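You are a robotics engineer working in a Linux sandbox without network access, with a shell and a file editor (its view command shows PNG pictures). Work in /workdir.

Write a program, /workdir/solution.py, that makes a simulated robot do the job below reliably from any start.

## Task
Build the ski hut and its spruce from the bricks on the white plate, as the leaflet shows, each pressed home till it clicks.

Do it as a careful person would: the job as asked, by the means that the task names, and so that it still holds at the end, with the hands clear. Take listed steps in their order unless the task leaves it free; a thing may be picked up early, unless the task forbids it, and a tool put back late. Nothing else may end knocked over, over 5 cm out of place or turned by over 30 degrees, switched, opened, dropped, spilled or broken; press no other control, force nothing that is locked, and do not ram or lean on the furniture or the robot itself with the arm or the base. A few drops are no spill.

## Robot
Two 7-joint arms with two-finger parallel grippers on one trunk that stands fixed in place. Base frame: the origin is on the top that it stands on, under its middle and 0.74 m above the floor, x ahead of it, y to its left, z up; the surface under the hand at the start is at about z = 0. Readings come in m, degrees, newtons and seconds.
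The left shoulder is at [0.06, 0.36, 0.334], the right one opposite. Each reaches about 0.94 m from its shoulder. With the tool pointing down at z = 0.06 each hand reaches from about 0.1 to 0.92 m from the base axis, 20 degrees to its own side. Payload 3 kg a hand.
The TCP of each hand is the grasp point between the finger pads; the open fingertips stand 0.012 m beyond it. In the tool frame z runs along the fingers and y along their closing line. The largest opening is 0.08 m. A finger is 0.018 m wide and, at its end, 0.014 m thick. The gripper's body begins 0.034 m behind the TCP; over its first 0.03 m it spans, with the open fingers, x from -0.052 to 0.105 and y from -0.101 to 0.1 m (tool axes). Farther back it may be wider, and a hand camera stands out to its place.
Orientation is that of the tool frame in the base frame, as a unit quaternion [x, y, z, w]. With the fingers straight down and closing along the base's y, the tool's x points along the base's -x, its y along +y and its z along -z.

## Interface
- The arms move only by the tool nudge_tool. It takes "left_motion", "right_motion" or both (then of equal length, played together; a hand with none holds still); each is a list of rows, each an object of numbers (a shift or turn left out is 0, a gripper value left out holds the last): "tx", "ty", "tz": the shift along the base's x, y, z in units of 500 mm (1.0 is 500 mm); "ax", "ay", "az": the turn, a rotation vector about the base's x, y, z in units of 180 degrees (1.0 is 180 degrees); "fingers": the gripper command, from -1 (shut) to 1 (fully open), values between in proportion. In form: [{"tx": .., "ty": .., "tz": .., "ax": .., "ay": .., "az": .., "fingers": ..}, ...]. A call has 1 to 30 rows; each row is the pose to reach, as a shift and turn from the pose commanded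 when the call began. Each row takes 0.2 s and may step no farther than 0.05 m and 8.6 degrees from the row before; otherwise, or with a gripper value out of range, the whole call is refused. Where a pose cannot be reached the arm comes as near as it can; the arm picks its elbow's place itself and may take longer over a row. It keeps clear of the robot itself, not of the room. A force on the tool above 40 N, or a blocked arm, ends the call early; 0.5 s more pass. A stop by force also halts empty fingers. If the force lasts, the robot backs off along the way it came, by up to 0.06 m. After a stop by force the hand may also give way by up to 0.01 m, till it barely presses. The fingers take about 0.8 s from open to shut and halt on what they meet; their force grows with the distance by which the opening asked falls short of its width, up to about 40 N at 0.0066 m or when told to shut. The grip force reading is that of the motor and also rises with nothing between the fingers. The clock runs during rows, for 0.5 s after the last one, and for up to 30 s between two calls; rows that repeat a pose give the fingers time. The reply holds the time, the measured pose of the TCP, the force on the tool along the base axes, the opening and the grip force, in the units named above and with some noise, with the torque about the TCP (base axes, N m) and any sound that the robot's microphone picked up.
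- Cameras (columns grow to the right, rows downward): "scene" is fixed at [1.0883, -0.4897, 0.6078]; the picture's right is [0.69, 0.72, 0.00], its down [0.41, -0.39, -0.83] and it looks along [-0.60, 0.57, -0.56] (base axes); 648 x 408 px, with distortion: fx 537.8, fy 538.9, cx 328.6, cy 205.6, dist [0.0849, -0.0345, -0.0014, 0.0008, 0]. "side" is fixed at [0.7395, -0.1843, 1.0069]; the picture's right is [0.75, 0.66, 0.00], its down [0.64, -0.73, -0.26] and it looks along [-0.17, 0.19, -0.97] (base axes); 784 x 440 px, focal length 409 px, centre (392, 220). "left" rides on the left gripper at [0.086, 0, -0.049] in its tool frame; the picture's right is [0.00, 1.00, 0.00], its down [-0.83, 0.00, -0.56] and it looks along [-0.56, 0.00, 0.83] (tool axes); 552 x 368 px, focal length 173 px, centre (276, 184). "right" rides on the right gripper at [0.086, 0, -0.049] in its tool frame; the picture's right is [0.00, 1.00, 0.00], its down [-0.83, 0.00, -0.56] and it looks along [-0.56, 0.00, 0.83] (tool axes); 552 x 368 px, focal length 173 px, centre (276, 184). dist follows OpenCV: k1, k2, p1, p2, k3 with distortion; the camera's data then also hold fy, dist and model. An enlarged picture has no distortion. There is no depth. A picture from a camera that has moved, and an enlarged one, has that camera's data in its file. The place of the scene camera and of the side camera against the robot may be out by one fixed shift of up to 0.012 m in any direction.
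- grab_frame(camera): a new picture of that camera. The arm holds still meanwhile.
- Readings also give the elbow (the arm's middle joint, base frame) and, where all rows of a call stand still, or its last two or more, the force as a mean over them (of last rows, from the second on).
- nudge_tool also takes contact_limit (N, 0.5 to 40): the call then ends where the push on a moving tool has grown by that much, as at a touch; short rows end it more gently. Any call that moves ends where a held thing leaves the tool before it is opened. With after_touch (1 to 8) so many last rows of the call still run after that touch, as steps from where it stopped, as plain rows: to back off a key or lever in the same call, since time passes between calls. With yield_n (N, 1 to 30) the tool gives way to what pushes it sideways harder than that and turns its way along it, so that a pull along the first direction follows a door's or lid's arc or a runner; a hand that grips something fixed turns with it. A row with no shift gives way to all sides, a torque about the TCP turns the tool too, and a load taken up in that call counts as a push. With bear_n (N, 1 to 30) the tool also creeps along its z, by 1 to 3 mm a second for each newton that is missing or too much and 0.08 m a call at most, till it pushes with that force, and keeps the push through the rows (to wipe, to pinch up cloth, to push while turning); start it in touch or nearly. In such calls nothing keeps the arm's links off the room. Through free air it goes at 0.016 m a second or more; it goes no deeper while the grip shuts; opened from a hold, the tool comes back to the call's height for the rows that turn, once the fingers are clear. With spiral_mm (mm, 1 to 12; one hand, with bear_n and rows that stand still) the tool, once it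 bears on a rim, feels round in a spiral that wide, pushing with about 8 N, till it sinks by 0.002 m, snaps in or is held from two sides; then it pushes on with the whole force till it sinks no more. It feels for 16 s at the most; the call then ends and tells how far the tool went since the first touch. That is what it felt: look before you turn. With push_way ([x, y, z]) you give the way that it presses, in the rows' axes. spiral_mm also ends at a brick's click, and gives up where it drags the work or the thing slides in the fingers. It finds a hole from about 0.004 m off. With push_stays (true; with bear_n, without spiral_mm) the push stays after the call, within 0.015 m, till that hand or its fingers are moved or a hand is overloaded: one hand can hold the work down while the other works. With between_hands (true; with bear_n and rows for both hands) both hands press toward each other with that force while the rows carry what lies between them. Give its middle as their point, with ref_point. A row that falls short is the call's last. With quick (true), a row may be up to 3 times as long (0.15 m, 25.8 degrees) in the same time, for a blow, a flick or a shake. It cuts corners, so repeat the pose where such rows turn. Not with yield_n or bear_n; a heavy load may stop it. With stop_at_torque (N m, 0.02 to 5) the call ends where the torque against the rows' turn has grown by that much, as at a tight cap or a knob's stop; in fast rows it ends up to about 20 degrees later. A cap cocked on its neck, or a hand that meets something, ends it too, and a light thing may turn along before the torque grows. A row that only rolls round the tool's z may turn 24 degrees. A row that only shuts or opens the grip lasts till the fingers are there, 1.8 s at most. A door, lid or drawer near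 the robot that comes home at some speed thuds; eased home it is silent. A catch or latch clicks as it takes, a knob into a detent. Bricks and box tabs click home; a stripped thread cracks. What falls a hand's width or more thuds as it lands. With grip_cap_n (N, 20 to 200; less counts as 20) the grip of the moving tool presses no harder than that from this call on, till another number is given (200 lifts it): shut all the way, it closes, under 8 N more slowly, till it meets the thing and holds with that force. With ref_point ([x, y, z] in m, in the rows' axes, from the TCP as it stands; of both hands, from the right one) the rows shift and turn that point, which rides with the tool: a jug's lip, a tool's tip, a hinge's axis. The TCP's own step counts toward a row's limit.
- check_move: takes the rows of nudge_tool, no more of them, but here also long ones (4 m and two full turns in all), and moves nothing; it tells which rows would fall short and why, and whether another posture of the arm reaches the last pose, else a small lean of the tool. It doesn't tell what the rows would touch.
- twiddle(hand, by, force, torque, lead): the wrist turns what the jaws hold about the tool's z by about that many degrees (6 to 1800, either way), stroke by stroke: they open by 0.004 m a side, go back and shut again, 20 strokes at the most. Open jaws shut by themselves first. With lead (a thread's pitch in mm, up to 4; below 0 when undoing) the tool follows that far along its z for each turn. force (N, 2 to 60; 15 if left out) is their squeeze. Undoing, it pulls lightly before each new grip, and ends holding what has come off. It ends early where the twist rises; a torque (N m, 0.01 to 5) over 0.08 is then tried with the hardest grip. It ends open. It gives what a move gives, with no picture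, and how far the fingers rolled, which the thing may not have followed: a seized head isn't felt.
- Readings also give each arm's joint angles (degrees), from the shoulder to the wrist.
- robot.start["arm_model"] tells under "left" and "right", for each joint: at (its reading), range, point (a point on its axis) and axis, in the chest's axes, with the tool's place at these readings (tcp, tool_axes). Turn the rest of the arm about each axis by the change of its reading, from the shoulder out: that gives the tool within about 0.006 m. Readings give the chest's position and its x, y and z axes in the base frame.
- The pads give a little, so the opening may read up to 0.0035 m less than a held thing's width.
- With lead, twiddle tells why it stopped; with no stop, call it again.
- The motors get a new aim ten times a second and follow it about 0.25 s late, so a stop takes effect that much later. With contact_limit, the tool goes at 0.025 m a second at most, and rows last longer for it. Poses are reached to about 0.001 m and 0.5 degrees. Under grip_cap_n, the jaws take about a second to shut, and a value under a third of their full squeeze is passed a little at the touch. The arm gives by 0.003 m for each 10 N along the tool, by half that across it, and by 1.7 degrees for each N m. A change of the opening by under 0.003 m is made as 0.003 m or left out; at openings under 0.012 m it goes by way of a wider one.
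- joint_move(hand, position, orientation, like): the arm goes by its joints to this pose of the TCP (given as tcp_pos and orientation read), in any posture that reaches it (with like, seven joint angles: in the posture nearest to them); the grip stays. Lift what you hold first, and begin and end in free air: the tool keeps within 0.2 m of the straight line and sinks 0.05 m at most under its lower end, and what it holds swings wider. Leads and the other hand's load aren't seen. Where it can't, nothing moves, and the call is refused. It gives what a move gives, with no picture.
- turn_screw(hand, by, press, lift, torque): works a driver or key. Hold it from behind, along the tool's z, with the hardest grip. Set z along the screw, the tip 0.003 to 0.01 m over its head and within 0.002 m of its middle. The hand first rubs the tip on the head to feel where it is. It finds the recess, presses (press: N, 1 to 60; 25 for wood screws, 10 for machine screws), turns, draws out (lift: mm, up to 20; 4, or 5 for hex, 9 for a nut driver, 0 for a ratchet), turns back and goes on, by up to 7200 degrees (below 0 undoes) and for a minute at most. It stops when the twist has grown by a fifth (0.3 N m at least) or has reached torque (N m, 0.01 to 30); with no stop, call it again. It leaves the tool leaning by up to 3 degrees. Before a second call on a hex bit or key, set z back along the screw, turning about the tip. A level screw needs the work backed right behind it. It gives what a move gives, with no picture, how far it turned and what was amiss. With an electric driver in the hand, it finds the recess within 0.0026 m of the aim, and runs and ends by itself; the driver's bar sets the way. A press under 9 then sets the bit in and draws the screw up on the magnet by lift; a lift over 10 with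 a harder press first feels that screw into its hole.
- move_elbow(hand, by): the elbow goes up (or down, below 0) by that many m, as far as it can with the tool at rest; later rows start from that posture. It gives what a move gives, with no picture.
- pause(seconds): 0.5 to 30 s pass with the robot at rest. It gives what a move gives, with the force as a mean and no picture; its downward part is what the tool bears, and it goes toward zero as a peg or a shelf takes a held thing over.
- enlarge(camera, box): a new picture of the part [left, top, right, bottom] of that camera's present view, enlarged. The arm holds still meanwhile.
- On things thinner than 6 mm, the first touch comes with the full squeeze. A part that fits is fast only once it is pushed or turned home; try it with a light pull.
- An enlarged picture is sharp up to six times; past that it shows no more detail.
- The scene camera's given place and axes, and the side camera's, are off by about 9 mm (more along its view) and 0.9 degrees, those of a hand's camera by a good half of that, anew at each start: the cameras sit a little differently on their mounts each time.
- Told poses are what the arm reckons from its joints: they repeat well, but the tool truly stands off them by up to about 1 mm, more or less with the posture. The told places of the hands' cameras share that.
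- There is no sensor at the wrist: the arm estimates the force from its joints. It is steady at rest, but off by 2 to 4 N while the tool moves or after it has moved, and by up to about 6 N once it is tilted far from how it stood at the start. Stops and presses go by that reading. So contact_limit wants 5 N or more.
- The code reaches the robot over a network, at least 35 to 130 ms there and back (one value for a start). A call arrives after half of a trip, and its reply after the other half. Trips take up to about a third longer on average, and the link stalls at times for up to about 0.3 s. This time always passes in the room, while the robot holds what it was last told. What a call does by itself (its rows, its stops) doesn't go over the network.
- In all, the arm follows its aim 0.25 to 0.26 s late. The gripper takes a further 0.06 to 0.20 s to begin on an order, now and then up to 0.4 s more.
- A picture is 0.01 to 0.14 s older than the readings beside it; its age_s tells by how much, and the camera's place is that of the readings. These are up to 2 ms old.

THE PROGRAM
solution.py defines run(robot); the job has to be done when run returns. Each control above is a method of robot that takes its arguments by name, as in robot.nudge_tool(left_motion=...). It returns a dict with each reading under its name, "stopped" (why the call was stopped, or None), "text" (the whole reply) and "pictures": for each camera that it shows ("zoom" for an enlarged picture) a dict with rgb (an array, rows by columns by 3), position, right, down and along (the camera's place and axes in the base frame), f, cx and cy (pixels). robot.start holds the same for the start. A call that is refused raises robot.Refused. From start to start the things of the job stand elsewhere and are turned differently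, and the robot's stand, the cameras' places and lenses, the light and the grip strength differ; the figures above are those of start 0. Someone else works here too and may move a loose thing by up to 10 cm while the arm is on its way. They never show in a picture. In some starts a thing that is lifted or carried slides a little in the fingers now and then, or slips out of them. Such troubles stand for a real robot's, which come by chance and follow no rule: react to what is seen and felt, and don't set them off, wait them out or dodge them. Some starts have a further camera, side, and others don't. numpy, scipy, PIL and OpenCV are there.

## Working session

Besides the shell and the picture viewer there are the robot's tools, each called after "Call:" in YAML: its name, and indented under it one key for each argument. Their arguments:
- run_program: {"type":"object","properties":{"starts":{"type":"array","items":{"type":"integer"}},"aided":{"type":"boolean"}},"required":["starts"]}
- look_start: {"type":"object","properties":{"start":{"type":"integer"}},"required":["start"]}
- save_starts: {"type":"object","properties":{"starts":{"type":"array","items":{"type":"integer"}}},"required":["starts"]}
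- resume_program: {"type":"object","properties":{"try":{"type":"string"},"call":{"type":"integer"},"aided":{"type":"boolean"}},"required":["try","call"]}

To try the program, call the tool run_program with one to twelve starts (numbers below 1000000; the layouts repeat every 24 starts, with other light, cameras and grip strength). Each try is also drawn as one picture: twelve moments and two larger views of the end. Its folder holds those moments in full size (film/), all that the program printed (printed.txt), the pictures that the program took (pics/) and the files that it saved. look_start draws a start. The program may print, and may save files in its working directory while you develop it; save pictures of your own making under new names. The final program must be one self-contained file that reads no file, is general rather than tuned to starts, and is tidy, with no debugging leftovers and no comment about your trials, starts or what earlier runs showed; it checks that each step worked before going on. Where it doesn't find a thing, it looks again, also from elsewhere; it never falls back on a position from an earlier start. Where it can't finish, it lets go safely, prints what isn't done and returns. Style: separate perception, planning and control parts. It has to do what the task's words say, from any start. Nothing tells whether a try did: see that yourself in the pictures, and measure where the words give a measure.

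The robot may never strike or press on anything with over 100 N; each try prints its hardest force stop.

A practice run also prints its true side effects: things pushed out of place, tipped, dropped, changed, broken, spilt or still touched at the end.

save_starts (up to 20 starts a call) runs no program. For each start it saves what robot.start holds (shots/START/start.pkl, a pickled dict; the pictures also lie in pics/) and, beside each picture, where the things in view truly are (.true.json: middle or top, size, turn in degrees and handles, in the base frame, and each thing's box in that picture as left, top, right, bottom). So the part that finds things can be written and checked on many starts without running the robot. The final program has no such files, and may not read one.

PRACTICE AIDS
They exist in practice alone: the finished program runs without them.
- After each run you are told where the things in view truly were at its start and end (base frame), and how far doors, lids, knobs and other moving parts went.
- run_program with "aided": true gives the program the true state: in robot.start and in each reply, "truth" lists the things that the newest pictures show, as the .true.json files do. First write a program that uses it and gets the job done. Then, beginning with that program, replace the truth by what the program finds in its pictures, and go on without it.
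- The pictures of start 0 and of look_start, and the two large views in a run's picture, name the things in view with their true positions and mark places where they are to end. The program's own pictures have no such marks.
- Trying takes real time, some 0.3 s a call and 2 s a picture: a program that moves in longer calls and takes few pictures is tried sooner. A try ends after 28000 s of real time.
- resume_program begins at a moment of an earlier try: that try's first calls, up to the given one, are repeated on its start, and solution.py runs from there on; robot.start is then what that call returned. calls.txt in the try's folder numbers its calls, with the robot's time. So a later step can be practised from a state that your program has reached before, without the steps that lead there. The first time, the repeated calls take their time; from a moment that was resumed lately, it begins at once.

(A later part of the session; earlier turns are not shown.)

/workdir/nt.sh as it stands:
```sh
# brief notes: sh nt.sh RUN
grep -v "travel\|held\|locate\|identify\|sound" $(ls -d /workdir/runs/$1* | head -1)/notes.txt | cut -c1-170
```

Call:
run_program:
  starts: [48,49,50,51,52,53,54,55,56,57,58,59]

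```text
start 48: the program ran to its end; ended at 790 s after 909 calls; force stops 0; side effects: none; picture: runs/027_start48/film.png
truly, at the start (base frame, m): white base plate middle [0.539, 0.055, 0.005], turned -178.0 degrees; brown two-by-four brick middle [0.79, 0.116, 0.012], turned -4.0 degrees; brown two-by-two brick middle [0.662, 0.057, 0.012], turned -3.0 degrees; yellow two-by-two brick middle [0.391, 0.074, 0.012], turned 158.0 degrees; brown two-by-four brick middle [0.159, 0.202, 0.012], turned -146.0 degrees; brown two-by-four brick middle [0.676, 0.114, 0.012], turned -164.0 degrees; red two-by-two sloped brick middle [0.533, -0.11, 0.012], turned 96.0 degrees; red two-by-two sloped brick middle [0.238, 0.069, 0.012], turned -172.0 degrees; red two-by-two sloped brick middle [0.545, 0.149, 0.012], turned -83.0 degrees; red two-by-two sloped brick middle [0.658, 0.184, 0.012], turned 139.0 degrees; grey two-by-two brick middle [0.711, -0.135, 0.012], turned 147.0 degrees; white two-by-two building plate middle [0.634, -0.051, 0.005], turned -12.0 degrees; brown round brick middle [0.789, -0.054, 0.012], turned 108.0 degrees; green two-by-four brick middle [0.352, -0.034, 0.012], turned 174.0 degrees; green two-by-two sloped brick middle [0.182, -0.053, 0.012], turned -77.0 degrees; green two-by-two sloped brick middle [0.531, -0.043, 0.012], turned 50.0 degrees
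truly, at the end (base frame, m): white base plate middle [0.546, 0.052, 0.005], turned -179.0 degrees; brown two-by-four brick middle [0.579, 0.037, 0.018], turned 1.0 degrees; brown two-by-two brick middle [0.594, 0.07, 0.018], turned 1.0 degrees; yellow two-by-two brick middle [0.562, 0.069, 0.018], turned -179.0 degrees; brown two-by-four brick middle [0.562, 0.053, 0.037], turned -89.0 degrees; brown two-by-four brick middle [0.594, 0.054, 0.037], turned -89.0 degrees; red two-by-two sloped brick middle [0.563, 0.037, 0.057], turned -179.0 degrees; red two-by-two sloped brick middle [0.595, 0.038, 0.057], turned 1.0 degrees; red two-by-two sloped brick middle [0.562, 0.069, 0.057], turned -179.0 degrees; red two-by-two sloped brick middle [0.594, 0.07, 0.057], turned 2.0 degrees; grey two-by-two brick middle [0.579, 0.037, 0.076], turned -179.0 degrees; white two-by-two building plate middle [0.578, 0.069, 0.07], turned 1.0 degrees; brown round brick middle [0.499, 0.051, 0.018], turned 92.0 degrees; green two-by-four brick middle [0.499, 0.051, 0.037], turned 91.0 degrees; green two-by-two sloped brick middle [0.499, 0.035, 0.057], turned -89.0 degrees; green two-by-two sloped brick middle [0.498, 0.067, 0.056], turned 92.0 degrees
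The hut and the spruce are built.
real 1430 s, cpu 139 s, 197 views

start 49: the program ran to its end; ended at 1173 s after 1167 calls; force stops 0; side effects: none; picture: runs/027_start49/film.png
truly, at the start (base frame, m): white base plate middle [0.554, 0.019, 0.005], turned -61.0 degrees; brown two-by-four brick middle [0.888, 0.101, 0.012], turned 55.0 degrees; brown two-by-two brick middle [0.509, 0.146, 0.012], turned 27.0 degrees; yellow two-by-two brick middle [0.211, -0.187, 0.012], turned 142.0 degrees; brown two-by-four brick middle [0.176, 0.05, 0.012], turned 95.0 degrees; brown two-by-four brick middle [0.795, -0.008, 0.012], turned -175.0 degrees; red two-by-two sloped brick middle [0.411, 0.15, 0.012], turned -99.0 degrees; red two-by-two sloped brick middle [0.361, 0.123, 0.012], turned -177.0 degrees; red two-by-two sloped brick middle [0.372, -0.179, 0.012], turned 146.0 degrees; red two-by-two sloped brick middle [0.476, -0.112, 0.012], turned 37.0 degrees; grey two-by-two brick middle [0.633, -0.152, 0.012], turned -72.0 degrees; white two-by-two building plate middle [0.605, 0.137, 0.005], turned 83.0 degrees; brown round brick middle [0.705, 0.055, 0.012], turned -103.0 degrees; green two-by-four brick middle [0.121, 0.213, 0.012], turned 57.0 degrees; green two-by-two sloped brick middle [0.285, 0.107, 0.012], turned -178.0 degrees; green two-by-two sloped brick middle [0.137, -0.04, 0.012], turned -146.0 degrees
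truly, at the end (base frame, m): white base plate middle [0.557, 0.02, 0.005], turned -62.0 degrees; brown two-by-four brick middle [0.535, 0.062, 0.037], turned 28.0 degrees; brown two-by-two brick middle [0.52, 0.054, 0.018], turned -62.0 degrees; yellow two-by-two brick middle [0.536, 0.026, 0.018], turned 118.0 degrees; brown two-by-four brick middle [0.556, 0.055, 0.018], turned 118.0 degrees; brown two-by-four brick middle [0.55, 0.034, 0.037], turned -152.0 degrees; red two-by-two sloped brick middle [0.536, 0.026, 0.057], turned -62.0 degrees; red two-by-two sloped brick middle [0.521, 0.054, 0.057], turned 118.0 degrees; red two-by-two sloped brick middle [0.564, 0.041, 0.057], turned -62.0 degrees; red two-by-two sloped brick middle [0.549, 0.069, 0.057], turned 118.0 degrees; grey two-by-two brick middle [0.556, 0.055, 0.076], turned -62.0 degrees; white two-by-two building plate middle [0.673, -0.111, 0.005], turned 34.0 degrees; brown round brick middle [0.705, 0.055, 0.012], turned -103.0 degrees; green two-by-four brick middle [0.121, 0.213, 0.012], turned 57.0 degrees; green two-by-two sloped brick middle [0.285, 0.107, 0.012], turned -178.0 degrees; green two-by-two sloped brick middle [0.137, -0.04, 0.012], turned -146.0 degrees
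Setback: the left arm fell short by 6 mm.
Setback: the left arm fell short by 7 mm.
Setback: the left arm was stopped: stopped in row 2 (left hand): the held thing left the tool; the commanded pose is now the measured one.
Setback: the right arm was stopped: stopped in row 3 (right hand): the held thing left the tool; the commanded pose is now the measured one.
GIVEN UP the white flat 2x2 can't be brought home
Not built in: white flat 2x2, brown round, green 2x4, green slope, green slope, green 2x2.
real 1785 s, cpu 231 s, 209 views

start 50: the program ran to its end; ended at 870 s after 951 calls; force stops 1, the hardest at 42 N; side effects: none; picture: runs/027_start50/film.png
truly, at the start (base frame, m): white base plate middle [0.507, 0.014, 0.005], turned 174.0 degrees; brown two-by-four brick middle [0.712, 0.11, 0.012], turned 170.0 degrees; brown two-by-two brick middle [0.706, 0.014, 0.012], turned 141.0 degrees; yellow two-by-two brick middle [0.313, 0.071, 0.012], turned -84.0 degrees; brown two-by-four brick middle [0.046, 0.136, 0.012], turned 118.0 degrees; brown two-by-four brick middle [0.585, 0.112, 0.012], turned 9.0 degrees; red two-by-two sloped brick middle [0.292, -0.217, 0.012], turned -161.0 degrees; red two-by-two sloped brick middle [0.261, -0.103, 0.012], turned -15.0 degrees; red two-by-two sloped brick middle [0.395, -0.023, 0.012], turned 81.0 degrees; red two-by-two sloped brick middle [0.499, -0.121, 0.012], turned -159.0 degrees; grey two-by-two brick middle [0.665, -0.071, 0.012], turned 72.0 degrees; white two-by-two building plate middle [0.646, 0.018, 0.005], turned 23.0 degrees; brown round brick middle [0.505, 0.121, 0.012], turned -32.0 degrees; green two-by-four brick middle [0.142, 0.091, 0.012], turned -58.0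 degrees; green two-by-two sloped brick middle [0.231, 0.199, 0.012], turned -60.0 degrees; green two-by-two sloped brick middle [0.378, 0.132, 0.012], turned -170.0 degrees
truly, at the end (base frame, m): white base plate middle [0.511, 0.012, 0.005], turned 174.0 degrees; brown two-by-four brick middle [0.495, 0.013, 0.037], turned 84.0 degrees; brown two-by-two brick middle [0.461, 0.0, 0.018], turned 174.0 degrees; yellow two-by-two brick middle [0.493, -0.003, 0.018], turned -96.0 degrees; brown two-by-four brick middle [0.463, 0.016, 0.037], turned 84.0 degrees; brown two-by-four brick middle [0.48, 0.031, 0.018], turned -6.0 degrees; red two-by-two sloped brick middle [0.465, 0.032, 0.057], turned 175.0 degrees; red two-by-two sloped brick middle [0.496, 0.029, 0.057], turned -6.0 degrees; red two-by-two sloped brick middle [0.493, -0.003, 0.057], turned -6.0 degrees; red two-by-two sloped brick middle [0.461, 0.0, 0.057], turned 174.0 degrees; grey two-by-two brick middle [0.48, 0.031, 0.076], turned 84.0 degrees; white two-by-two building plate middle [0.477, -0.001, 0.069], turned -6.0 degrees; brown round brick middle [0.558, 0.007, 0.018], turned -96.0 degrees; green two-by-four brick middle [0.558, 0.007, 0.037], turned -96.0 degrees; green two-by-two sloped brick middle [0.56, 0.023, 0.057], turned 84.0 degrees; green two-by-two sloped brick middle [0.557, -0.009, 0.057], turned -96.0 degrees
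The hut and the spruce are built.
real 1473 s, cpu 139 s, 194 views

start 51: the program ran to its end; ended at 948 s after 1044 calls; force stops 0; side effects: none; picture: runs/027_start51/film.png
truly, at the start (base frame, m): white base plate middle [0.604, 0.043, 0.005], turned 96.0 degrees; brown two-by-four brick middle [0.497, 0.058, 0.012], turned -124.0 degrees; brown two-by-two brick middle [0.83, 0.044, 0.012], turned -40.0 degrees; yellow two-by-two brick middle [0.254, 0.068, 0.012], turned 58.0 degrees; brown two-by-four brick middle [0.257, -0.185, 0.012], turned -78.0 degrees; brown two-by-four brick middle [0.833, 0.179, 0.012], turned -82.0 degrees; red two-by-two sloped brick middle [0.155, -0.021, 0.012], turned -180.0 degrees; red two-by-two sloped brick middle [0.409, 0.14, 0.012], turned 81.0 degrees; red two-by-two sloped brick middle [0.515, -0.121, 0.012], turned -11.0 degrees; red two-by-two sloped brick middle [0.428, -0.095, 0.012], turned 27.0 degrees; grey two-by-two brick middle [0.57, -0.149, 0.012], turned 11.0 degrees; white two-by-two building plate middle [0.854, -0.02, 0.005], turned -98.0 degrees; brown round brick middle [0.777, -0.113, 0.012], turned 180.0 degrees; green two-by-four brick middle [0.225, 0.274, 0.012], turned 62.0 degrees; green two-by-two sloped brick middle [0.231, -0.075, 0.012], turned -52.0 degrees; green two-by-two sloped brick middle [0.158, 0.131, 0.012], turned -148.0 degrees
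truly, at the end (base frame, m): white base plate middle [0.613, 0.041, 0.005], turned 96.0 degrees; brown two-by-four brick middle [0.626, 0.074, 0.018], turned -84.0 degrees; brown two-by-two brick middle [0.593, 0.087, 0.018], turned -84.0 degrees; yellow two-by-two brick middle [0.596, 0.055, 0.018], turned 96.0 degrees; brown two-by-four brick middle [0.612, 0.057, 0.037], turned 6.0 degrees; brown two-by-four brick middle [0.608, 0.089, 0.037], turned -174.0 degrees; red two-by-two sloped brick middle [0.596, 0.055, 0.057], turned -84.0 degrees; red two-by-two sloped brick middle [0.593, 0.087, 0.057], turned 96.0 degrees; red two-by-two sloped brick middle [0.627, 0.058, 0.057], turned -84.0 degrees; red two-by-two sloped brick middle [0.624, 0.09, 0.057], turned 96.0 degrees; grey two-by-two brick middle [0.626, 0.074, 0.076], turned 6.0 degrees; white two-by-two building plate middle [0.594, 0.071, 0.069], turned -85.0 degrees; brown round brick middle [0.618, -0.007, 0.018], turned -174.0 degrees; green two-by-four brick middle [0.618, -0.007, 0.037], turned 6.0 degrees; green two-by-two sloped brick middle [0.634, -0.005, 0.057], turned 5.0 degrees; green two-by-two sloped brick middle [0.602, -0.009, 0.057], turned -175.0 degrees
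Setback: the right arm was stopped: stopped in row 6 (right hand): the held thing left the tool; the commanded pose is now the measured one.
Setback: the left arm was stopped: stopped in row 7 (left hand): the held thing left the tool; the commanded pose is now the measured one.
The hut and the spruce are built.
real 1614 s, cpu 177 s, 211 views

start 52: the program ran to its end; ended at 794 s after 910 calls; force stops 0; side effects: none; picture: runs/027_start52/film.png
truly, at the start (base frame, m): white base plate middle [0.482, -0.052, 0.005], turned 79.0 degrees; brown two-by-four brick middle [0.801, 0.188, 0.012], turned 86.0 degrees; brown two-by-two brick middle [0.737, 0.183, 0.012], turned -131.0 degrees; yellow two-by-two brick middle [0.234, -0.035, 0.012], turned -28.0 degrees; brown two-by-four brick middle [0.357, 0.072, 0.012], turned -127.0 degrees; brown two-by-four brick middle [0.772, -0.178, 0.012], turned -100.0 degrees; red two-by-two sloped brick middle [0.362, -0.148, 0.012], turned -154.0 degrees; red two-by-two sloped brick middle [0.051, -0.081, 0.012], turned 16.0 degrees; red two-by-two sloped brick middle [0.236, 0.123, 0.012], turned -71.0 degrees; red two-by-two sloped brick middle [0.754, 0.034, 0.012], turned 141.0 degrees; grey two-by-two brick middle [0.863, -0.114, 0.012], turned -142.0 degrees; white two-by-two building plate middle [0.623, -0.049, 0.005], turned -100.0 degrees; brown round brick middle [0.834, 0.01, 0.012], turned -32.0 degrees; green two-by-four brick middle [0.445, 0.076, 0.012], turned -5.0 degrees; green two-by-two sloped brick middle [0.332, 0.178, 0.012], turned -40.0 degrees; green two-by-two sloped brick middle [0.167, 0.262, 0.012], turned -131.0 degrees
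truly, at the end (base frame, m): white base plate middle [0.485, -0.051, 0.005], turned 78.0 degrees; brown two-by-four brick middle [0.494, -0.004, 0.037], turned 168.0 degrees; brown two-by-two brick middle [0.479, -0.001, 0.018], turned -102.0 degrees; yellow two-by-two brick middle [0.472, -0.032, 0.018], turned -12.0 degrees; brown two-by-four brick middle [0.507, -0.023, 0.018], turned -102.0 degrees; brown two-by-four brick middle [0.488, -0.035, 0.037], turned -12.0 degrees; red two-by-two sloped brick middle [0.51, -0.007, 0.057], turned 78.0 degrees; red two-by-two sloped brick middle [0.472, -0.032, 0.057], turned -102.0 degrees; red two-by-two sloped brick middle [0.503, -0.039, 0.057], turned -102.0 degrees; red two-by-two sloped brick middle [0.479, -0.001, 0.057], turned 78.0 degrees; grey two-by-two brick middle [0.507, -0.023, 0.076], turned -12.0 degrees; white two-by-two building plate middle [0.475, -0.016, 0.069], turned -102.0 degrees; brown round brick middle [0.475, -0.098, 0.018], turned -12.0 degrees; green two-by-four brick middle [0.475, -0.098, 0.037], turned 168.0 degrees; green two-by-two sloped brick middle [0.49, -0.101, 0.057], turned -12.0 degrees; green two-by-two sloped brick middle [0.459, -0.095, 0.057], turned 168.0 degrees
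The hut and the spruce are built.
real 1398 s, cpu 138 s, 187 views

start 53: the program ran to its end; ended at 920 s after 1015 calls; force stops 0; side effects: none; picture: runs/027_start53/film.png
truly, at the start (base frame, m): white base plate middle [0.438, 0.075, 0.005], turned 2.0 degrees; brown two-by-four brick middle [0.656, -0.219, 0.012], turned 55.0 degrees; brown two-by-two brick middle [0.595, 0.113, 0.012], turned -146.0 degrees; yellow two-by-two brick middle [0.212, -0.092, 0.012], turned 164.0 degrees; brown two-by-four brick middle [0.216, -0.001, 0.012], turned 51.0 degrees; brown two-by-four brick middle [0.803, -0.01, 0.012], turned -119.0 degrees; red two-by-two sloped brick middle [0.413, -0.022, 0.012], turned 111.0 degrees; red two-by-two sloped brick middle [0.299, 0.049, 0.012], turned -130.0 degrees; red two-by-two sloped brick middle [0.551, 0.167, 0.012], turned -4.0 degrees; red two-by-two sloped brick middle [0.475, -0.044, 0.012], turned -25.0 degrees; grey two-by-two brick middle [0.613, 0.18, 0.012], turned -135.0 degrees; white two-by-two building plate middle [0.701, 0.007, 0.005], turned 176.0 degrees; brown round brick middle [0.571, 0.033, 0.012], turned 174.0 degrees; green two-by-four brick middle [0.116, -0.053, 0.012], turned 46.0 degrees; green two-by-two sloped brick middle [0.213, 0.281, 0.012], turned 50.0 degrees; green two-by-two sloped brick middle [0.246, 0.17, 0.012], turned -151.0 degrees
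truly, at the end (base frame, m): white base plate middle [0.453, 0.08, 0.005], turned 3.0 degrees; brown two-by-four brick middle [0.501, 0.082, 0.037], turned 93.0 degrees; brown two-by-two brick middle [0.5, 0.098, 0.018], turned -177.0 degrees; yellow two-by-two brick middle [0.468, 0.097, 0.018], turned -177.0 degrees; brown two-by-four brick middle [0.486, 0.066, 0.018], turned 3.0 degrees; brown two-by-four brick middle [0.469, 0.081, 0.037], turned -87.0 degrees; red two-by-two sloped brick middle [0.502, 0.066, 0.057], turned 2.0 degrees; red two-by-two sloped brick middle [0.47, 0.065, 0.057], turned -177.0 degrees; red two-by-two sloped brick middle [0.468, 0.097, 0.057], turned -177.0 degrees; red two-by-two sloped brick middle [0.5, 0.098, 0.057], turned 3.0 degrees; grey two-by-two brick middle [0.486, 0.066, 0.076], turned -87.0 degrees; white two-by-two building plate middle [0.484, 0.098, 0.069], turned -177.0 degrees; brown round brick middle [0.405, 0.078, 0.018], turned 93.0 degrees; green two-by-four brick middle [0.405, 0.078, 0.037], turned -87.0 degrees; green two-by-two sloped brick middle [0.404, 0.094, 0.057], turned 93.0 degrees; green two-by-two sloped brick middle [0.406, 0.062, 0.057], turned -88.0 degrees
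Setback: the red slope isn't over its seat.
The hut and the spruce are built.
real 1559 s, cpu 160 s, 207 views

start 54: the program ran to its end; ended at 1281 s after 1119 calls; force stops 1, the hardest at 40 N; side effects: none; picture: runs/027_start54/film.png
truly, at the start (base frame, m): white base plate middle [0.382, 0.091, 0.005], turned -85.0 degrees; brown two-by-four brick middle [0.508, -0.085, 0.012], turned 136.0 degrees; brown two-by-two brick middle [0.501, 0.182, 0.012], turned -27.0 degrees; yellow two-by-two brick middle [0.353, 0.192, 0.012], turned -179.0 degrees; brown two-by-four brick middle [0.424, 0.284, 0.012], turned 48.0 degrees; brown two-by-four brick middle [0.501, -0.171, 0.012], turned -55.0 degrees; red two-by-two sloped brick middle [0.258, 0.567, 0.012], turned 83.0 degrees; red two-by-two sloped brick middle [0.385, 0.506, 0.012], turned -10.0 degrees; red two-by-two sloped brick middle [0.515, 0.265, 0.012], turned 106.0 degrees; red two-by-two sloped brick middle [0.204, 0.186, 0.012], turned 160.0 degrees; grey two-by-two brick middle [0.241, -0.102, 0.012], turned 145.0 degrees; white two-by-two building plate middle [0.281, -0.202, 0.005], turned -75.0 degrees; brown round brick middle [0.223, 0.033, 0.012], turned 102.0 degrees; green two-by-four brick middle [0.408, 0.426, 0.012], turned -35.0 degrees; green two-by-two sloped brick middle [0.454, 0.353, 0.012], turned -78.0 degrees; green two-by-two sloped brick middle [0.323, 0.466, 0.012], turned -43.0 degrees
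truly, at the end (base frame, m): white base plate middle [0.384, 0.09, 0.005], turned -85.0 degrees; brown two-by-four brick middle [0.383, 0.106, 0.037], turned -175.0 degrees; brown two-by-two brick middle [0.364, 0.136, 0.018], turned 5.0 degrees; yellow two-by-two brick middle [0.367, 0.104, 0.018], turned -175.0 degrees; brown two-by-four brick middle [0.38, 0.138, 0.037], turned 5.0 degrees; brown two-by-four brick middle [0.397, 0.123, 0.018], turned -85.0 degrees; red two-by-two sloped brick middle [0.364, 0.136, 0.057], turned 95.0 degrees; red two-by-two sloped brick middle [0.398, 0.107, 0.057], turned -85.0 degrees; red two-by-two sloped brick middle [0.367, 0.104, 0.057], turned -85.0 degrees; red two-by-two sloped brick middle [0.396, 0.139, 0.057], turned 95.0 degrees; grey two-by-two brick middle [0.397, 0.123, 0.076], turned -175.0 degrees; white two-by-two building plate middle [0.365, 0.12, 0.069], turned -85.0 degrees; brown round brick middle [0.388, 0.042, 0.018], turned 95.0 degrees; green two-by-four brick middle [0.388, 0.042, 0.037], turned -175.0 degrees; green two-by-two sloped brick middle [0.404, 0.043, 0.057], turned 5.0 degrees; green two-by-two sloped brick middle [0.372, 0.04, 0.057], turned -175.0 degrees
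Setback: the red slope hasn't come along.
The hut and the spruce are built.
real 1955 s, cpu 345 s, 288 views

start 55: the program ran to its end; ended at 773 s after 898 calls; force stops 0; side effects: none; picture: runs/027_start55/film.png
truly, at the start (base frame, m): white base plate middle [0.523, 0.122, 0.005], turned 171.0 degrees; brown two-by-four brick middle [0.704, 0.004, 0.012], turned -94.0 degrees; brown two-by-two brick middle [0.617, 0.031, 0.012], turned -166.0 degrees; yellow two-by-two brick middle [0.427, -0.127, 0.012], turned 137.0 degrees; brown two-by-four brick middle [0.255, 0.095, 0.012], turned -54.0 degrees; brown two-by-four brick middle [0.772, 0.109, 0.012], turned -95.0 degrees; red two-by-two sloped brick middle [0.05, 0.121, 0.012], turned 3.0 degrees; red two-by-two sloped brick middle [0.219, -0.146, 0.012], turned 71.0 degrees; red two-by-two sloped brick middle [0.234, -0.012, 0.012], turned -105.0 degrees; red two-by-two sloped brick middle [0.824, 0.183, 0.012], turned 58.0 degrees; grey two-by-two brick middle [0.483, -0.003, 0.012], turned 33.0 degrees; white two-by-two building plate middle [0.819, 0.02, 0.005], turned 11.0 degrees; brown round brick middle [0.671, -0.133, 0.012], turned 82.0 degrees; green two-by-four brick middle [0.593, -0.056, 0.012], turned -7.0 degrees; green two-by-two sloped brick middle [0.397, 0.003, 0.012], turned -98.0 degrees; green two-by-two sloped brick middle [0.332, 0.134, 0.012], turned -7.0 degrees
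truly, at the end (base frame, m): white base plate middle [0.525, 0.125, 0.005], turned 170.0 degrees; brown two-by-four brick middle [0.554, 0.104, 0.018], turned -10.0 degrees; brown two-by-two brick middle [0.575, 0.133, 0.018], turned 170.0 degrees; yellow two-by-two brick middle [0.543, 0.138, 0.018], turned 170.0 degrees; brown two-by-four brick middle [0.541, 0.122, 0.037], turned -100.0 degrees; brown two-by-four brick middle [0.572, 0.117, 0.037], turned -100.0 degrees; red two-by-two sloped brick middle [0.544, 0.138, 0.057], turned 170.0 degrees; red two-by-two sloped brick middle [0.57, 0.101, 0.057], turned -10.0 degrees; red two-by-two sloped brick middle [0.538, 0.107, 0.057], turned 170.0 degrees; red two-by-two sloped brick middle [0.575, 0.133, 0.057], turned -10.0 degrees; grey two-by-two brick middle [0.554, 0.104, 0.076], turned -10.0 degrees; white two-by-two building plate middle [0.559, 0.136, 0.069], turned 80.0 degrees; brown round brick middle [0.478, 0.133, 0.018], turned 80.0 degrees; green two-by-four brick middle [0.478, 0.133, 0.037], turned 80.0 degrees; green two-by-two sloped brick middle [0.475, 0.117, 0.057], turned -100.0 degrees; green two-by-two sloped brick middle [0.48, 0.149, 0.057], turned 80.0 degrees
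Setback: the right arm was stopped: stopped in row 4 (right hand): the held thing left the tool; the commanded pose is now the measured one.
The hut and the spruce are built.
real 1376 s, cpu 132 s, 190 views

start 56: the program ran to its end; ended at 892 s after 935 calls; force stops 0; side effects: none; picture: runs/027_start56/film.png
truly, at the start (base frame, m): white base plate middle [0.524, 0.059, 0.005], turned 173.0 degrees; brown two-by-four brick middle [0.748, -0.131, 0.012], turned -89.0 degrees; brown two-by-two brick middle [0.75, -0.034, 0.012], turned 0.0 degrees; yellow two-by-two brick middle [0.414, 0.052, 0.012], turned -167.0 degrees; brown two-by-four brick middle [0.496, 0.173, 0.012], turned 107.0 degrees; brown two-by-four brick middle [0.861, 0.03, 0.012], turned -98.0 degrees; red two-by-two sloped brick middle [0.219, 0.04, 0.012], turned -163.0 degrees; red two-by-two sloped brick middle [0.144, -0.014, 0.012], turned -61.0 degrees; red two-by-two sloped brick middle [0.21, 0.195, 0.012], turned -29.0 degrees; red two-by-two sloped brick middle [0.717, 0.05, 0.012], turned 30.0 degrees; grey two-by-two brick middle [0.577, -0.053, 0.012], turned -96.0 degrees; white two-by-two building plate middle [0.638, -0.011, 0.005], turned 51.0 degrees; brown round brick middle [0.675, 0.143, 0.012], turned -11.0 degrees; green two-by-four brick middle [0.425, -0.058, 0.012], turned -51.0 degrees; green two-by-two sloped brick middle [0.337, 0.088, 0.012], turned 140.0 degrees; green two-by-two sloped brick middle [0.398, 0.126, 0.012], turned -101.0 degrees
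truly, at the end (base frame, m): white base plate middle [0.535, 0.04, 0.005], turned 176.0 degrees; brown two-by-four brick middle [0.519, 0.041, 0.037], turned -94.0 degrees; brown two-by-two brick middle [0.486, 0.027, 0.018], turned -4.0 degrees; yellow two-by-two brick middle [0.518, 0.025, 0.018], turned -94.0 degrees; brown two-by-four brick middle [0.504, 0.058, 0.018], turned 176.0 degrees; brown two-by-four brick middle [0.487, 0.043, 0.037], turned -94.0 degrees; red two-by-two sloped brick middle [0.488, 0.059, 0.057], turned 176.0 degrees; red two-by-two sloped brick middle [0.486, 0.027, 0.057], turned 176.0 degrees; red two-by-two sloped brick middle [0.518, 0.025, 0.057], turned -4.0 degrees; red two-by-two sloped brick middle [0.52, 0.057, 0.057], turned -4.0 degrees; grey two-by-two brick middle [0.504, 0.058, 0.076], turned -94.0 degrees; white two-by-two building plate middle [0.502, 0.026, 0.07], turned -4.0 degrees; brown round brick middle [0.583, 0.037, 0.018], turned 86.0 degrees; green two-by-four brick middle [0.583, 0.037, 0.037], turned 86.0 degrees; green two-by-two sloped brick middle [0.584, 0.053, 0.057], turned 86.0 degrees; green two-by-two sloped brick middle [0.582, 0.021, 0.057], turned -94.0 degrees
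Setback: the brown 2x4 isn't where it was.
Setback: the red slope isn't over its seat.
Setback: the left arm was stopped: stopped in row 1 (left hand): the force on the tool changed by as much as was asked; the commanded pose now lies on the row's line, as far along as the tool got.
The hut and the spruce are built.
real 1584 s, cpu 224 s, 221 views

start 57: the program ran to its end; ended at 779 s after 864 calls; force stops 0; side effects: none; picture: runs/027_start57/film.png
truly, at the start (base frame, m): white base plate middle [0.447, 0.069, 0.005], turned -176.0 degrees; brown two-by-four brick middle [0.726, 0.056, 0.012], turned 116.0 degrees; brown two-by-two brick middle [0.59, 0.08, 0.012], turned -151.0 degrees; yellow two-by-two brick middle [0.339, 0.15, 0.012], turned 176.0 degrees; brown two-by-four brick middle [0.099, 0.19, 0.012], turned 41.0 degrees; brown two-by-four brick middle [0.827, -0.124, 0.012], turned 106.0 degrees; red two-by-two sloped brick middle [0.192, -0.194, 0.012], turned -134.0 degrees; red two-by-two sloped brick middle [0.17, 0.024, 0.012], turned 111.0 degrees; red two-by-two sloped brick middle [0.077, 0.097, 0.012], turned 120.0 degrees; red two-by-two sloped brick middle [0.779, -0.02, 0.012], turned 26.0 degrees; grey two-by-two brick middle [0.56, 0.187, 0.012], turned 3.0 degrees; white two-by-two building plate middle [0.63, -0.133, 0.005], turned -119.0 degrees; brown round brick middle [0.631, -0.035, 0.012], turned 41.0 degrees; green two-by-four brick middle [0.387, -0.049, 0.012], turned 113.0 degrees; green two-by-two sloped brick middle [0.256, 0.044, 0.012], turned -40.0 degrees; green two-by-two sloped brick middle [0.334, 0.054, 0.012], turned 4.0 degrees
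truly, at the end (base frame, m): white base plate middle [0.447, 0.07, 0.005], turned -176.0 degrees; brown two-by-four brick middle [0.48, 0.056, 0.018], turned -176.0 degrees; brown two-by-two brick middle [0.494, 0.089, 0.018], turned -176.0 degrees; yellow two-by-two brick middle [0.462, 0.087, 0.018], turned -176.0 degrees; brown two-by-four brick middle [0.463, 0.071, 0.037], turned 94.0 degrees; brown two-by-four brick middle [0.495, 0.073, 0.037], turned 94.0 degrees; red two-by-two sloped brick middle [0.462, 0.087, 0.057], turned -176.0 degrees; red two-by-two sloped brick middle [0.464, 0.055, 0.057], turned -176.0 degrees; red two-by-two sloped brick middle [0.494, 0.089, 0.057], turned 4.0 degrees; red two-by-two sloped brick middle [0.496, 0.057, 0.057], turned 4.0 degrees; grey two-by-two brick middle [0.48, 0.056, 0.076], turned 4.0 degrees; white two-by-two building plate middle [0.478, 0.088, 0.07], turned -86.0 degrees; brown round brick middle [0.399, 0.067, 0.018], turned 94.0 degrees; green two-by-four brick middle [0.399, 0.067, 0.037], turned 93.0 degrees; green two-by-two sloped brick middle [0.4, 0.051, 0.057], turned -87.0 degrees; green two-by-two sloped brick middle [0.398, 0.083, 0.057], turned 94.0 degrees
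The hut and the spruce are built.
real 1398 s, cpu 128 s, 179 views

start 58: the program ran to its end; ended at 950 s after 964 calls; force stops 0; side effects: none; picture: runs/027_start58/film.png
truly, at the start (base frame, m): white base plate middle [0.415, 0.086, 0.005], turned 87.0 degrees; brown two-by-four brick middle [0.673, 0.099, 0.012], turned 141.0 degrees; brown two-by-two brick middle [0.784, 0.246, 0.012], turned -154.0 degrees; yellow two-by-two brick middle [0.173, -0.132, 0.012], turned 88.0 degrees; brown two-by-four brick middle [0.164, 0.115, 0.012], turned 89.0 degrees; brown two-by-four brick middle [0.816, -0.069, 0.012], turned 109.0 degrees; red two-by-two sloped brick middle [0.393, -0.076, 0.012], turned -36.0 degrees; red two-by-two sloped brick middle [0.525, 0.109, 0.012], turned -105.0 degrees; red two-by-two sloped brick middle [0.629, -0.041, 0.012], turned -122.0 degrees; red two-by-two sloped brick middle [0.505, 0.19, 0.012], turned -170.0 degrees; grey two-by-two brick middle [0.652, 0.029, 0.012], turned -167.0 degrees; white two-by-two building plate middle [0.755, 0.128, 0.005], turned 140.0 degrees; brown round brick middle [0.771, 0.052, 0.012], turned 111.0 degrees; green two-by-four brick middle [0.472, -0.167, 0.012], turned -151.0 degrees; green two-by-two sloped brick middle [0.252, -0.098, 0.012], turned 88.0 degrees; green two-by-two sloped brick middle [0.306, 0.135, 0.012], turned -160.0 degrees
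truly, at the end (base frame, m): white base plate middle [0.419, 0.086, 0.005], turned 87.0 degrees; brown two-by-four brick middle [0.436, 0.117, 0.018], turned 87.0 degrees; brown two-by-two brick middle [0.405, 0.134, 0.018], turned 177.0 degrees; yellow two-by-two brick middle [0.403, 0.102, 0.018], turned 87.0 degrees; brown two-by-four brick middle [0.419, 0.102, 0.037], turned 177.0 degrees; brown two-by-four brick middle [0.421, 0.133, 0.037], turned 177.0 degrees; red two-by-two sloped brick middle [0.437, 0.133, 0.057], turned 88.0 degrees; red two-by-two sloped brick middle [0.405, 0.134, 0.057], turned 88.0 degrees; red two-by-two sloped brick middle [0.435, 0.101, 0.057], turned -93.0 degrees; red two-by-two sloped brick middle [0.403, 0.102, 0.057], turned -93.0 degrees; grey two-by-two brick middle [0.436, 0.117, 0.076], turned 178.0 degrees; white two-by-two building plate middle [0.404, 0.118, 0.069], turned 177.0 degrees; brown round brick middle [0.417, 0.038, 0.018], turned 177.0 degrees; green two-by-four brick middle [0.417, 0.038, 0.037], turned 177.0 degrees; green two-by-two sloped brick middle [0.433, 0.037, 0.057], turned -2.0 degrees; green two-by-two sloped brick middle [0.401, 0.038, 0.057], turned 177.0 degrees
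The hut and the spruce are built.
real 1538 s, cpu 150 s, 199 views

start 59: the program ran to its end; ended at 798 s after 854 calls; force stops 0; side effects: none; picture: runs/027_start59/film.png
truly, at the start (base frame, m): white base plate middle [0.49, 0.141, 0.005], turned 94.0 degrees; brown two-by-four brick middle [0.536, 0.021, 0.012], turned 157.0 degrees; brown two-by-two brick middle [0.595, 0.098, 0.012], turned 174.0 degrees; yellow two-by-two brick middle [0.28, 0.078, 0.012], turned 106.0 degrees; brown two-by-four brick middle [0.115, -0.081, 0.012], turned 18.0 degrees; brown two-by-four brick middle [0.697, -0.051, 0.012], turned -121.0 degrees; red two-by-two sloped brick middle [0.185, 0.166, 0.012], turned 141.0 degrees; red two-by-two sloped brick middle [0.247, 0.135, 0.012], turned -170.0 degrees; red two-by-two sloped brick middle [0.628, -0.136, 0.012], turned -102.0 degrees; red two-by-two sloped brick middle [0.407, -0.095, 0.012], turned -131.0 degrees; grey two-by-two brick middle [0.774, 0.057, 0.012], turned -89.0 degrees; white two-by-two building plate middle [0.633, -0.012, 0.005], turned 90.0 degrees; brown round brick middle [0.798, -0.216, 0.012], turned 176.0 degrees; green two-by-four brick middle [0.111, 0.166, 0.012], turned 1.0 degrees; green two-by-two sloped brick middle [0.374, 0.057, 0.012], turned -49.0 degrees; green two-by-two sloped brick middle [0.329, -0.002, 0.012], turned 40.0 degrees
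truly, at the end (base frame, m): white base plate middle [0.496, 0.14, 0.005], turned 96.0 degrees; brown two-by-four brick middle [0.509, 0.173, 0.018], turned 96.0 degrees; brown two-by-two brick middle [0.475, 0.186, 0.018], turned -175.0 degrees; yellow two-by-two brick middle [0.478, 0.154, 0.018], turned 96.0 degrees; brown two-by-four brick middle [0.491, 0.188, 0.037], turned -175.0 degrees; brown two-by-four brick middle [0.494, 0.156, 0.037], turned -174.0 degrees; red two-by-two sloped brick middle [0.507, 0.189, 0.057], turned 95.0 degrees; red two-by-two sloped brick middle [0.478, 0.155, 0.057], turned -84.0 degrees; red two-by-two sloped brick middle [0.51, 0.158, 0.057], turned -84.0 degrees; red two-by-two sloped brick middle [0.475, 0.186, 0.057], turned 95.0 degrees; grey two-by-two brick middle [0.508, 0.173, 0.076], turned -84.0 degrees; white two-by-two building plate middle [0.477, 0.171, 0.07], turned 96.0 degrees; brown round brick middle [0.5, 0.092, 0.018], turned -174.0 degrees; green two-by-four brick middle [0.5, 0.092, 0.037], turned 6.0 degrees; green two-by-two sloped brick middle [0.484, 0.091, 0.056], turned -174.0 degrees; green two-by-two sloped brick middle [0.516, 0.094, 0.057], turned 6.0 degrees
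The hut and the spruce are built.
real 1393 s, cpu 118 s, 169 views
```

```bash
cd /workdir; cat v/P.txt; cp -r src v/src_027; sh nt.sh 027_start49 | grep -n "PLAN\|HINDERED\|!!\|STRAY\|recognise" | tail -50
```

```text
23 2x2 grey 1 OK [9, 8, 17, 23] grey 2x2 0 [ 1. -0. -1.] e 25 d 0.35 t 9
24 2x4 brown 180 -- [112, 98, 119, 103] None d 0.19 t 0
24 2x4 brown 180 -- [119, 127, 109, 103] None d 0.36 t 0
48 slope red 112 -- [15, 13, 23, 24] None d 0.19 t 38
48 slope red 112 OK [11, 18, 24, 23] red slope 112 [ 3. -1. -0.] e 19 d 0.36 t 38
33 36

real	31m54.661s
user	26m33.504s
sys	0m2.428s
180: 687.8 v152 STRAY white flat 2x2 (691.29 -76.52 11.66 | -179.49 1.30 -98.90) take (699.21 -77.88 16.91 | -178.67 12.00 -8.63) put (689.90 -90.10 26.48 | 180.00 -50.00 -8.
181: 687.8 v152 PLAN white flat 2x2 [ 0.691 -0.077] right relay to [ 0.69 -0.09] grasp (-0.00 -8.08 -5.18 | 0.00 -12.51 -90.00)   room 32 22 cpu 2.7
182: 707.0 v154 recognise [[0.691, -0.076, 0.006]] white flat 2x2 (690.79 -76.98 10.62 | -179.93 -0.03 -8.81) lean 180 e 74 cpu 2.7
185: 720.5 v164 recognise [[0.784, -0.067, 0.01]] white flat 2x2 (784.42 -68.13 12.98 | -178.56 1.98 -144.69) lean 178 e 86 cpu 3.1
187: 720.5 v164 STRAY white flat 2x2 (784.42 -68.13 12.98 | -178.56 1.98 -144.69) take (777.91 -72.57 18.23 | -178.53 12.00 -144.43) put (659.90 -120.10 26.25 | 180.00 -50.00
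188: 720.5 v164 PLAN white flat 2x2 [ 0.784 -0.068] right relay to [ 0.66 -0.12] grasp (7.68 -0.00 -5.52 | 0.00 -10.02 -0.00)   room 37 21 cpu 3.2
189: 737.0 v166 recognise [[0.785, -0.068, 0.008]] white flat 2x2 (784.39 -68.11 10.98 | 179.98 -0.07 -144.63) lean 180 e 74 cpu 2.8
192: 758.2 v168 recognise [[0.659, -0.124, 0.015]] white flat 2x2 (657.09 -132.44 12.04 | 179.89 0.79 81.04) lean 179 e 65 cpu 3.1
194: 758.2 v168 STRAY white flat 2x2 (657.09 -132.44 12.04 | 179.89 0.79 81.04) take (655.82 -140.40 17.29 | -179.89 12.00 -98.93) put (629.90 -150.10 26.51 | -180.00 -50.00 
195: 758.2 v168 PLAN white flat 2x2 [ 0.657 -0.132] right relay to [ 0.63 -0.15] grasp (-8.12 -0.00 -5.14 | 0.00 -12.79 180.00)   room 68 29 cpu 2.8
196: 770.5 v170 recognise [[0.657, -0.133, 0.007]] white flat 2x2 (657.43 -131.71 10.95 | -179.88 -0.09 171.02) lean 180 e 73 cpu 3.0
199: 790.5 v172 recognise [[0.629, -0.156, 0.015]] white flat 2x2 (627.28 -165.88 11.70 | 179.38 -4.43 -8.31) lean 176 e 77 cpu 3.2
201: 790.5 v172 STRAY white flat 2x2 (627.28 -165.88 11.70 | 179.38 -4.43 -8.31) take (635.49 -167.03 16.96 | 179.36 12.00 -8.49) put (629.90 -150.10 26.78 | 180.00 -50.00 -8
202: 790.5 v172 PLAN white flat 2x2 [ 0.627 -0.166] right relay to [ 0.63 -0.15] grasp (8.67 -0.00 -4.60 | -0.00 -16.43 -0.00)   room 61 21 cpu 2.9
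203: 804.2 v174 recognise [[0.628, -0.166, 0.006]] white flat 2x2 (627.44 -165.23 11.01 | -179.79 -0.10 -8.50) lean 180 e 72 cpu 2.6
206: 827.5 v176 recognise [[0.634, -0.151, 0.015]] white flat 2x2 (645.50 -152.77 10.91 | -179.80 -2.45 -8.68) lean 178 e 78 cpu 2.9
208: 827.5 v176 STRAY white flat 2x2 (645.50 -152.77 10.91 | -179.80 -2.45 -8.68) take (653.57 -154.02 16.16 | -179.79 12.00 -8.63) put (629.90 -150.10 26.64 | 180.00 -50.00 
209: 827.5 v176 PLAN white flat 2x2 [ 0.646 -0.153] right relay to [ 0.63 -0.15] grasp (8.38 -0.00 -4.90 | 0.00 -14.45 0.00)   room 61 21 cpu 2.4
210: 841.0 v178 recognise [[0.646, -0.153, 0.006]] white flat 2x2 (644.70 -152.98 10.71 | -179.83 -0.02 -8.74) lean 180 e 74 cpu 2.5
213: 861.9 v180 recognise [[0.637, -0.151, 0.015]] white flat 2x2 (649.16 -155.00 10.92 | 179.93 2.50 167.64) lean 177 e 77 cpu 3.1
215: 861.9 v180 STRAY white flat 2x2 (649.16 -155.00 10.92 | 179.93 2.50 167.64) take (657.13 -156.75 16.17 | -179.93 12.00 -12.34) put (629.90 -150.10 26.65 | 180.00 -50.00 
216: 861.9 v180 PLAN white flat 2x2 [ 0.649 -0.155] right relay to [ 0.63 -0.15] grasp (-8.39 0.00 -4.89 | 0.00 -14.50 180.00)   room 68 23 cpu 2.4
217: 875.2 v182 recognise [[0.649, -0.155, 0.006]] white flat 2x2 (648.67 -155.07 10.93 | -179.92 -0.13 -12.31) lean 180 e 74 cpu 2.5
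220: 898.2 v184 recognise [[0.634, -0.151, 0.015]] white flat 2x2 (640.86 -153.04 11.65 | 179.40 -4.55 76.89) lean 175 e 78 cpu 3.0
222: 898.2 v184 STRAY white flat 2x2 (640.86 -153.04 11.65 | 179.40 -4.55 76.89) take (642.70 -144.95 16.91 | 179.39 12.00 76.72) put (629.90 -150.10 26.79 | 180.00 -50.00 31
223: 898.2 v184 PLAN white flat 2x2 [ 0.641 -0.153] left relay to [ 0.63 -0.15] grasp (8.69 -0.00 -4.59 | 0.00 -16.55 -0.00)   room 28 32 cpu 2.5
224: 921.1 v186 recognise [[0.641, -0.153, 0.006]] white flat 2x2 (640.71 -152.71 10.72 | 179.79 0.04 76.59) lean 180 e 72 cpu 2.4
227: 941.6 v188 recognise [[0.634, -0.147, 0.015]] white flat 2x2 (648.24 -138.33 10.80 | -176.28 1.60 -148.81) lean 176 e 67 cpu 2.9
229: 941.6 v188 STRAY white flat 2x2 (648.24 -138.33 10.80 | -176.28 1.60 -148.81) take (652.38 -145.46 16.05 | -178.40 0.00 -58.81) put (629.90 -150.10 26.18 | 180.00 -50.00
230: 941.6 v188 PLAN white flat 2x2 [ 0.648 -0.138] right relay to [ 0.63 -0.15] grasp (-0.00 -8.57 -4.71 | 0.00 -3.72 -90.00)   room 272 33 cpu 2.2
231: 962.5 v190 recognise [[0.649, -0.139, 0.006]] white flat 2x2 (648.37 -138.51 10.91 | -179.90 -0.03 -58.41) lean 180 e 76 cpu 2.8
233: 981.7 v191 !! nudge_tool stopped in row 2 (right hand): the force on the tool changed by as much as was asked; the commanded pose now lies on the row's line, as far alon
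235: 983.7 v192 recognise [[0.631, -0.152, 0.014]] white flat 2x2 (635.03 -159.70 11.70 | 179.61 -4.83 30.75) lean 175 e 78 cpu 3.1
237: 983.7 v192 STRAY white flat 2x2 (635.03 -159.70 11.70 | 179.61 -4.83 30.75) take (642.16 -155.42 16.96 | 179.60 12.00 30.64) put (629.90 -150.10 26.81 | 180.00 -50.00 75
238: 983.7 v192 PLAN white flat 2x2 [ 0.635 -0.16 ] right relay to [ 0.63 -0.15] grasp (8.73 0.00 -4.54 | -0.00 -16.83 -0.00)   room 42 95 cpu 2.6
239: 998.8 v194 recognise [[0.635, -0.16, 0.006]] white flat 2x2 (634.81 -159.11 10.92 | -179.87 0.07 -59.36) lean 180 e 74 cpu 2.5
242:1028.9 v196 recognise [[0.631, -0.145, 0.015]] white flat 2x2 (634.25 -129.76 11.22 | 176.70 0.22 166.19) lean 177 e 76 cpu 2.9
244:1028.9 v196 STRAY white flat 2x2 (634.25 -129.76 11.22 | 176.70 0.22 166.19) take (636.20 -121.77 16.47 | 179.78 12.00 76.14) put (659.90 -120.10 26.70 | 180.00 -50.00 31
245:1028.9 v196 PLAN white flat 2x2 [ 0.634 -0.13 ] left relay to [ 0.66 -0.12] grasp (0.00 8.51 -4.77 | -0.00 -15.30 90.00)   room 18 18 cpu 2.3
246:1048.2 v198 recognise [[0.634, -0.129, 0.006]] white flat 2x2 (633.88 -130.06 10.63 | -179.94 -0.18 76.07) lean 180 e 74 cpu 2.5
249:1069.0 v200 recognise [[0.666, -0.117, 0.015]] white flat 2x2 (681.27 -107.36 8.54 | -179.17 5.94 -148.81) lean 174 e 73 cpu 2.9
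251:1069.0 v200 STRAY white flat 2x2 (681.27 -107.36 8.54 | -179.17 5.94 -148.81) take (684.97 -104.99 16.81 | 179.16 12.00 30.93) put (659.90 -120.10 24.76 | 180.00 -50.00 7
252:1069.0 v200 PLAN white flat 2x2 [ 0.681 -0.107] right relay to [ 0.66 -0.12] grasp (-5.22 -0.00 -7.77 | -0.00 -17.94 180.00)   room 37 70 cpu 1.8
253:1092.2 v202 recognise [[0.682, -0.107, 0.003]] white flat 2x2 (680.60 -108.39 10.84 | -179.90 -0.17 31.18) lean 180 e 76 cpu 2.6
256:1122.5 v204 recognise [[0.662, -0.111, 0.016]] white flat 2x2 (665.04 -97.94 10.73 | -179.64 3.82 -101.79) lean 176 e 77 cpu 2.9
258:1122.5 v204 STRAY white flat 2x2 (665.04 -97.94 10.73 | -179.64 3.82 -101.79) take (666.69 -89.86 15.99 | 179.63 12.00 78.11) put (659.90 -120.10 26.74 | -180.00 -50.00 3
259:1122.5 v204 PLAN white flat 2x2 [ 0.665 -0.098] left relay to [ 0.66 -0.12] grasp (-8.58 0.00 -4.70 | 0.00 -15.82 180.00)   room 19 19 cpu 2.2
260:1139.9 v206 recognise [[0.665, -0.098, 0.005]] white flat 2x2 (664.93 -98.36 10.65 | 179.89 -0.02 77.97) lean 180 e 74 cpu 2.4
263:1160.8 v208 recognise [[0.665, -0.116, 0.015]] white flat 2x2 (673.28 -110.87 10.20 | -180.00 3.14 -146.12) lean 177 e 78 cpu 2.9
264:1160.8 v208 HINDERED the white flat 2x2 can't be brought home
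```

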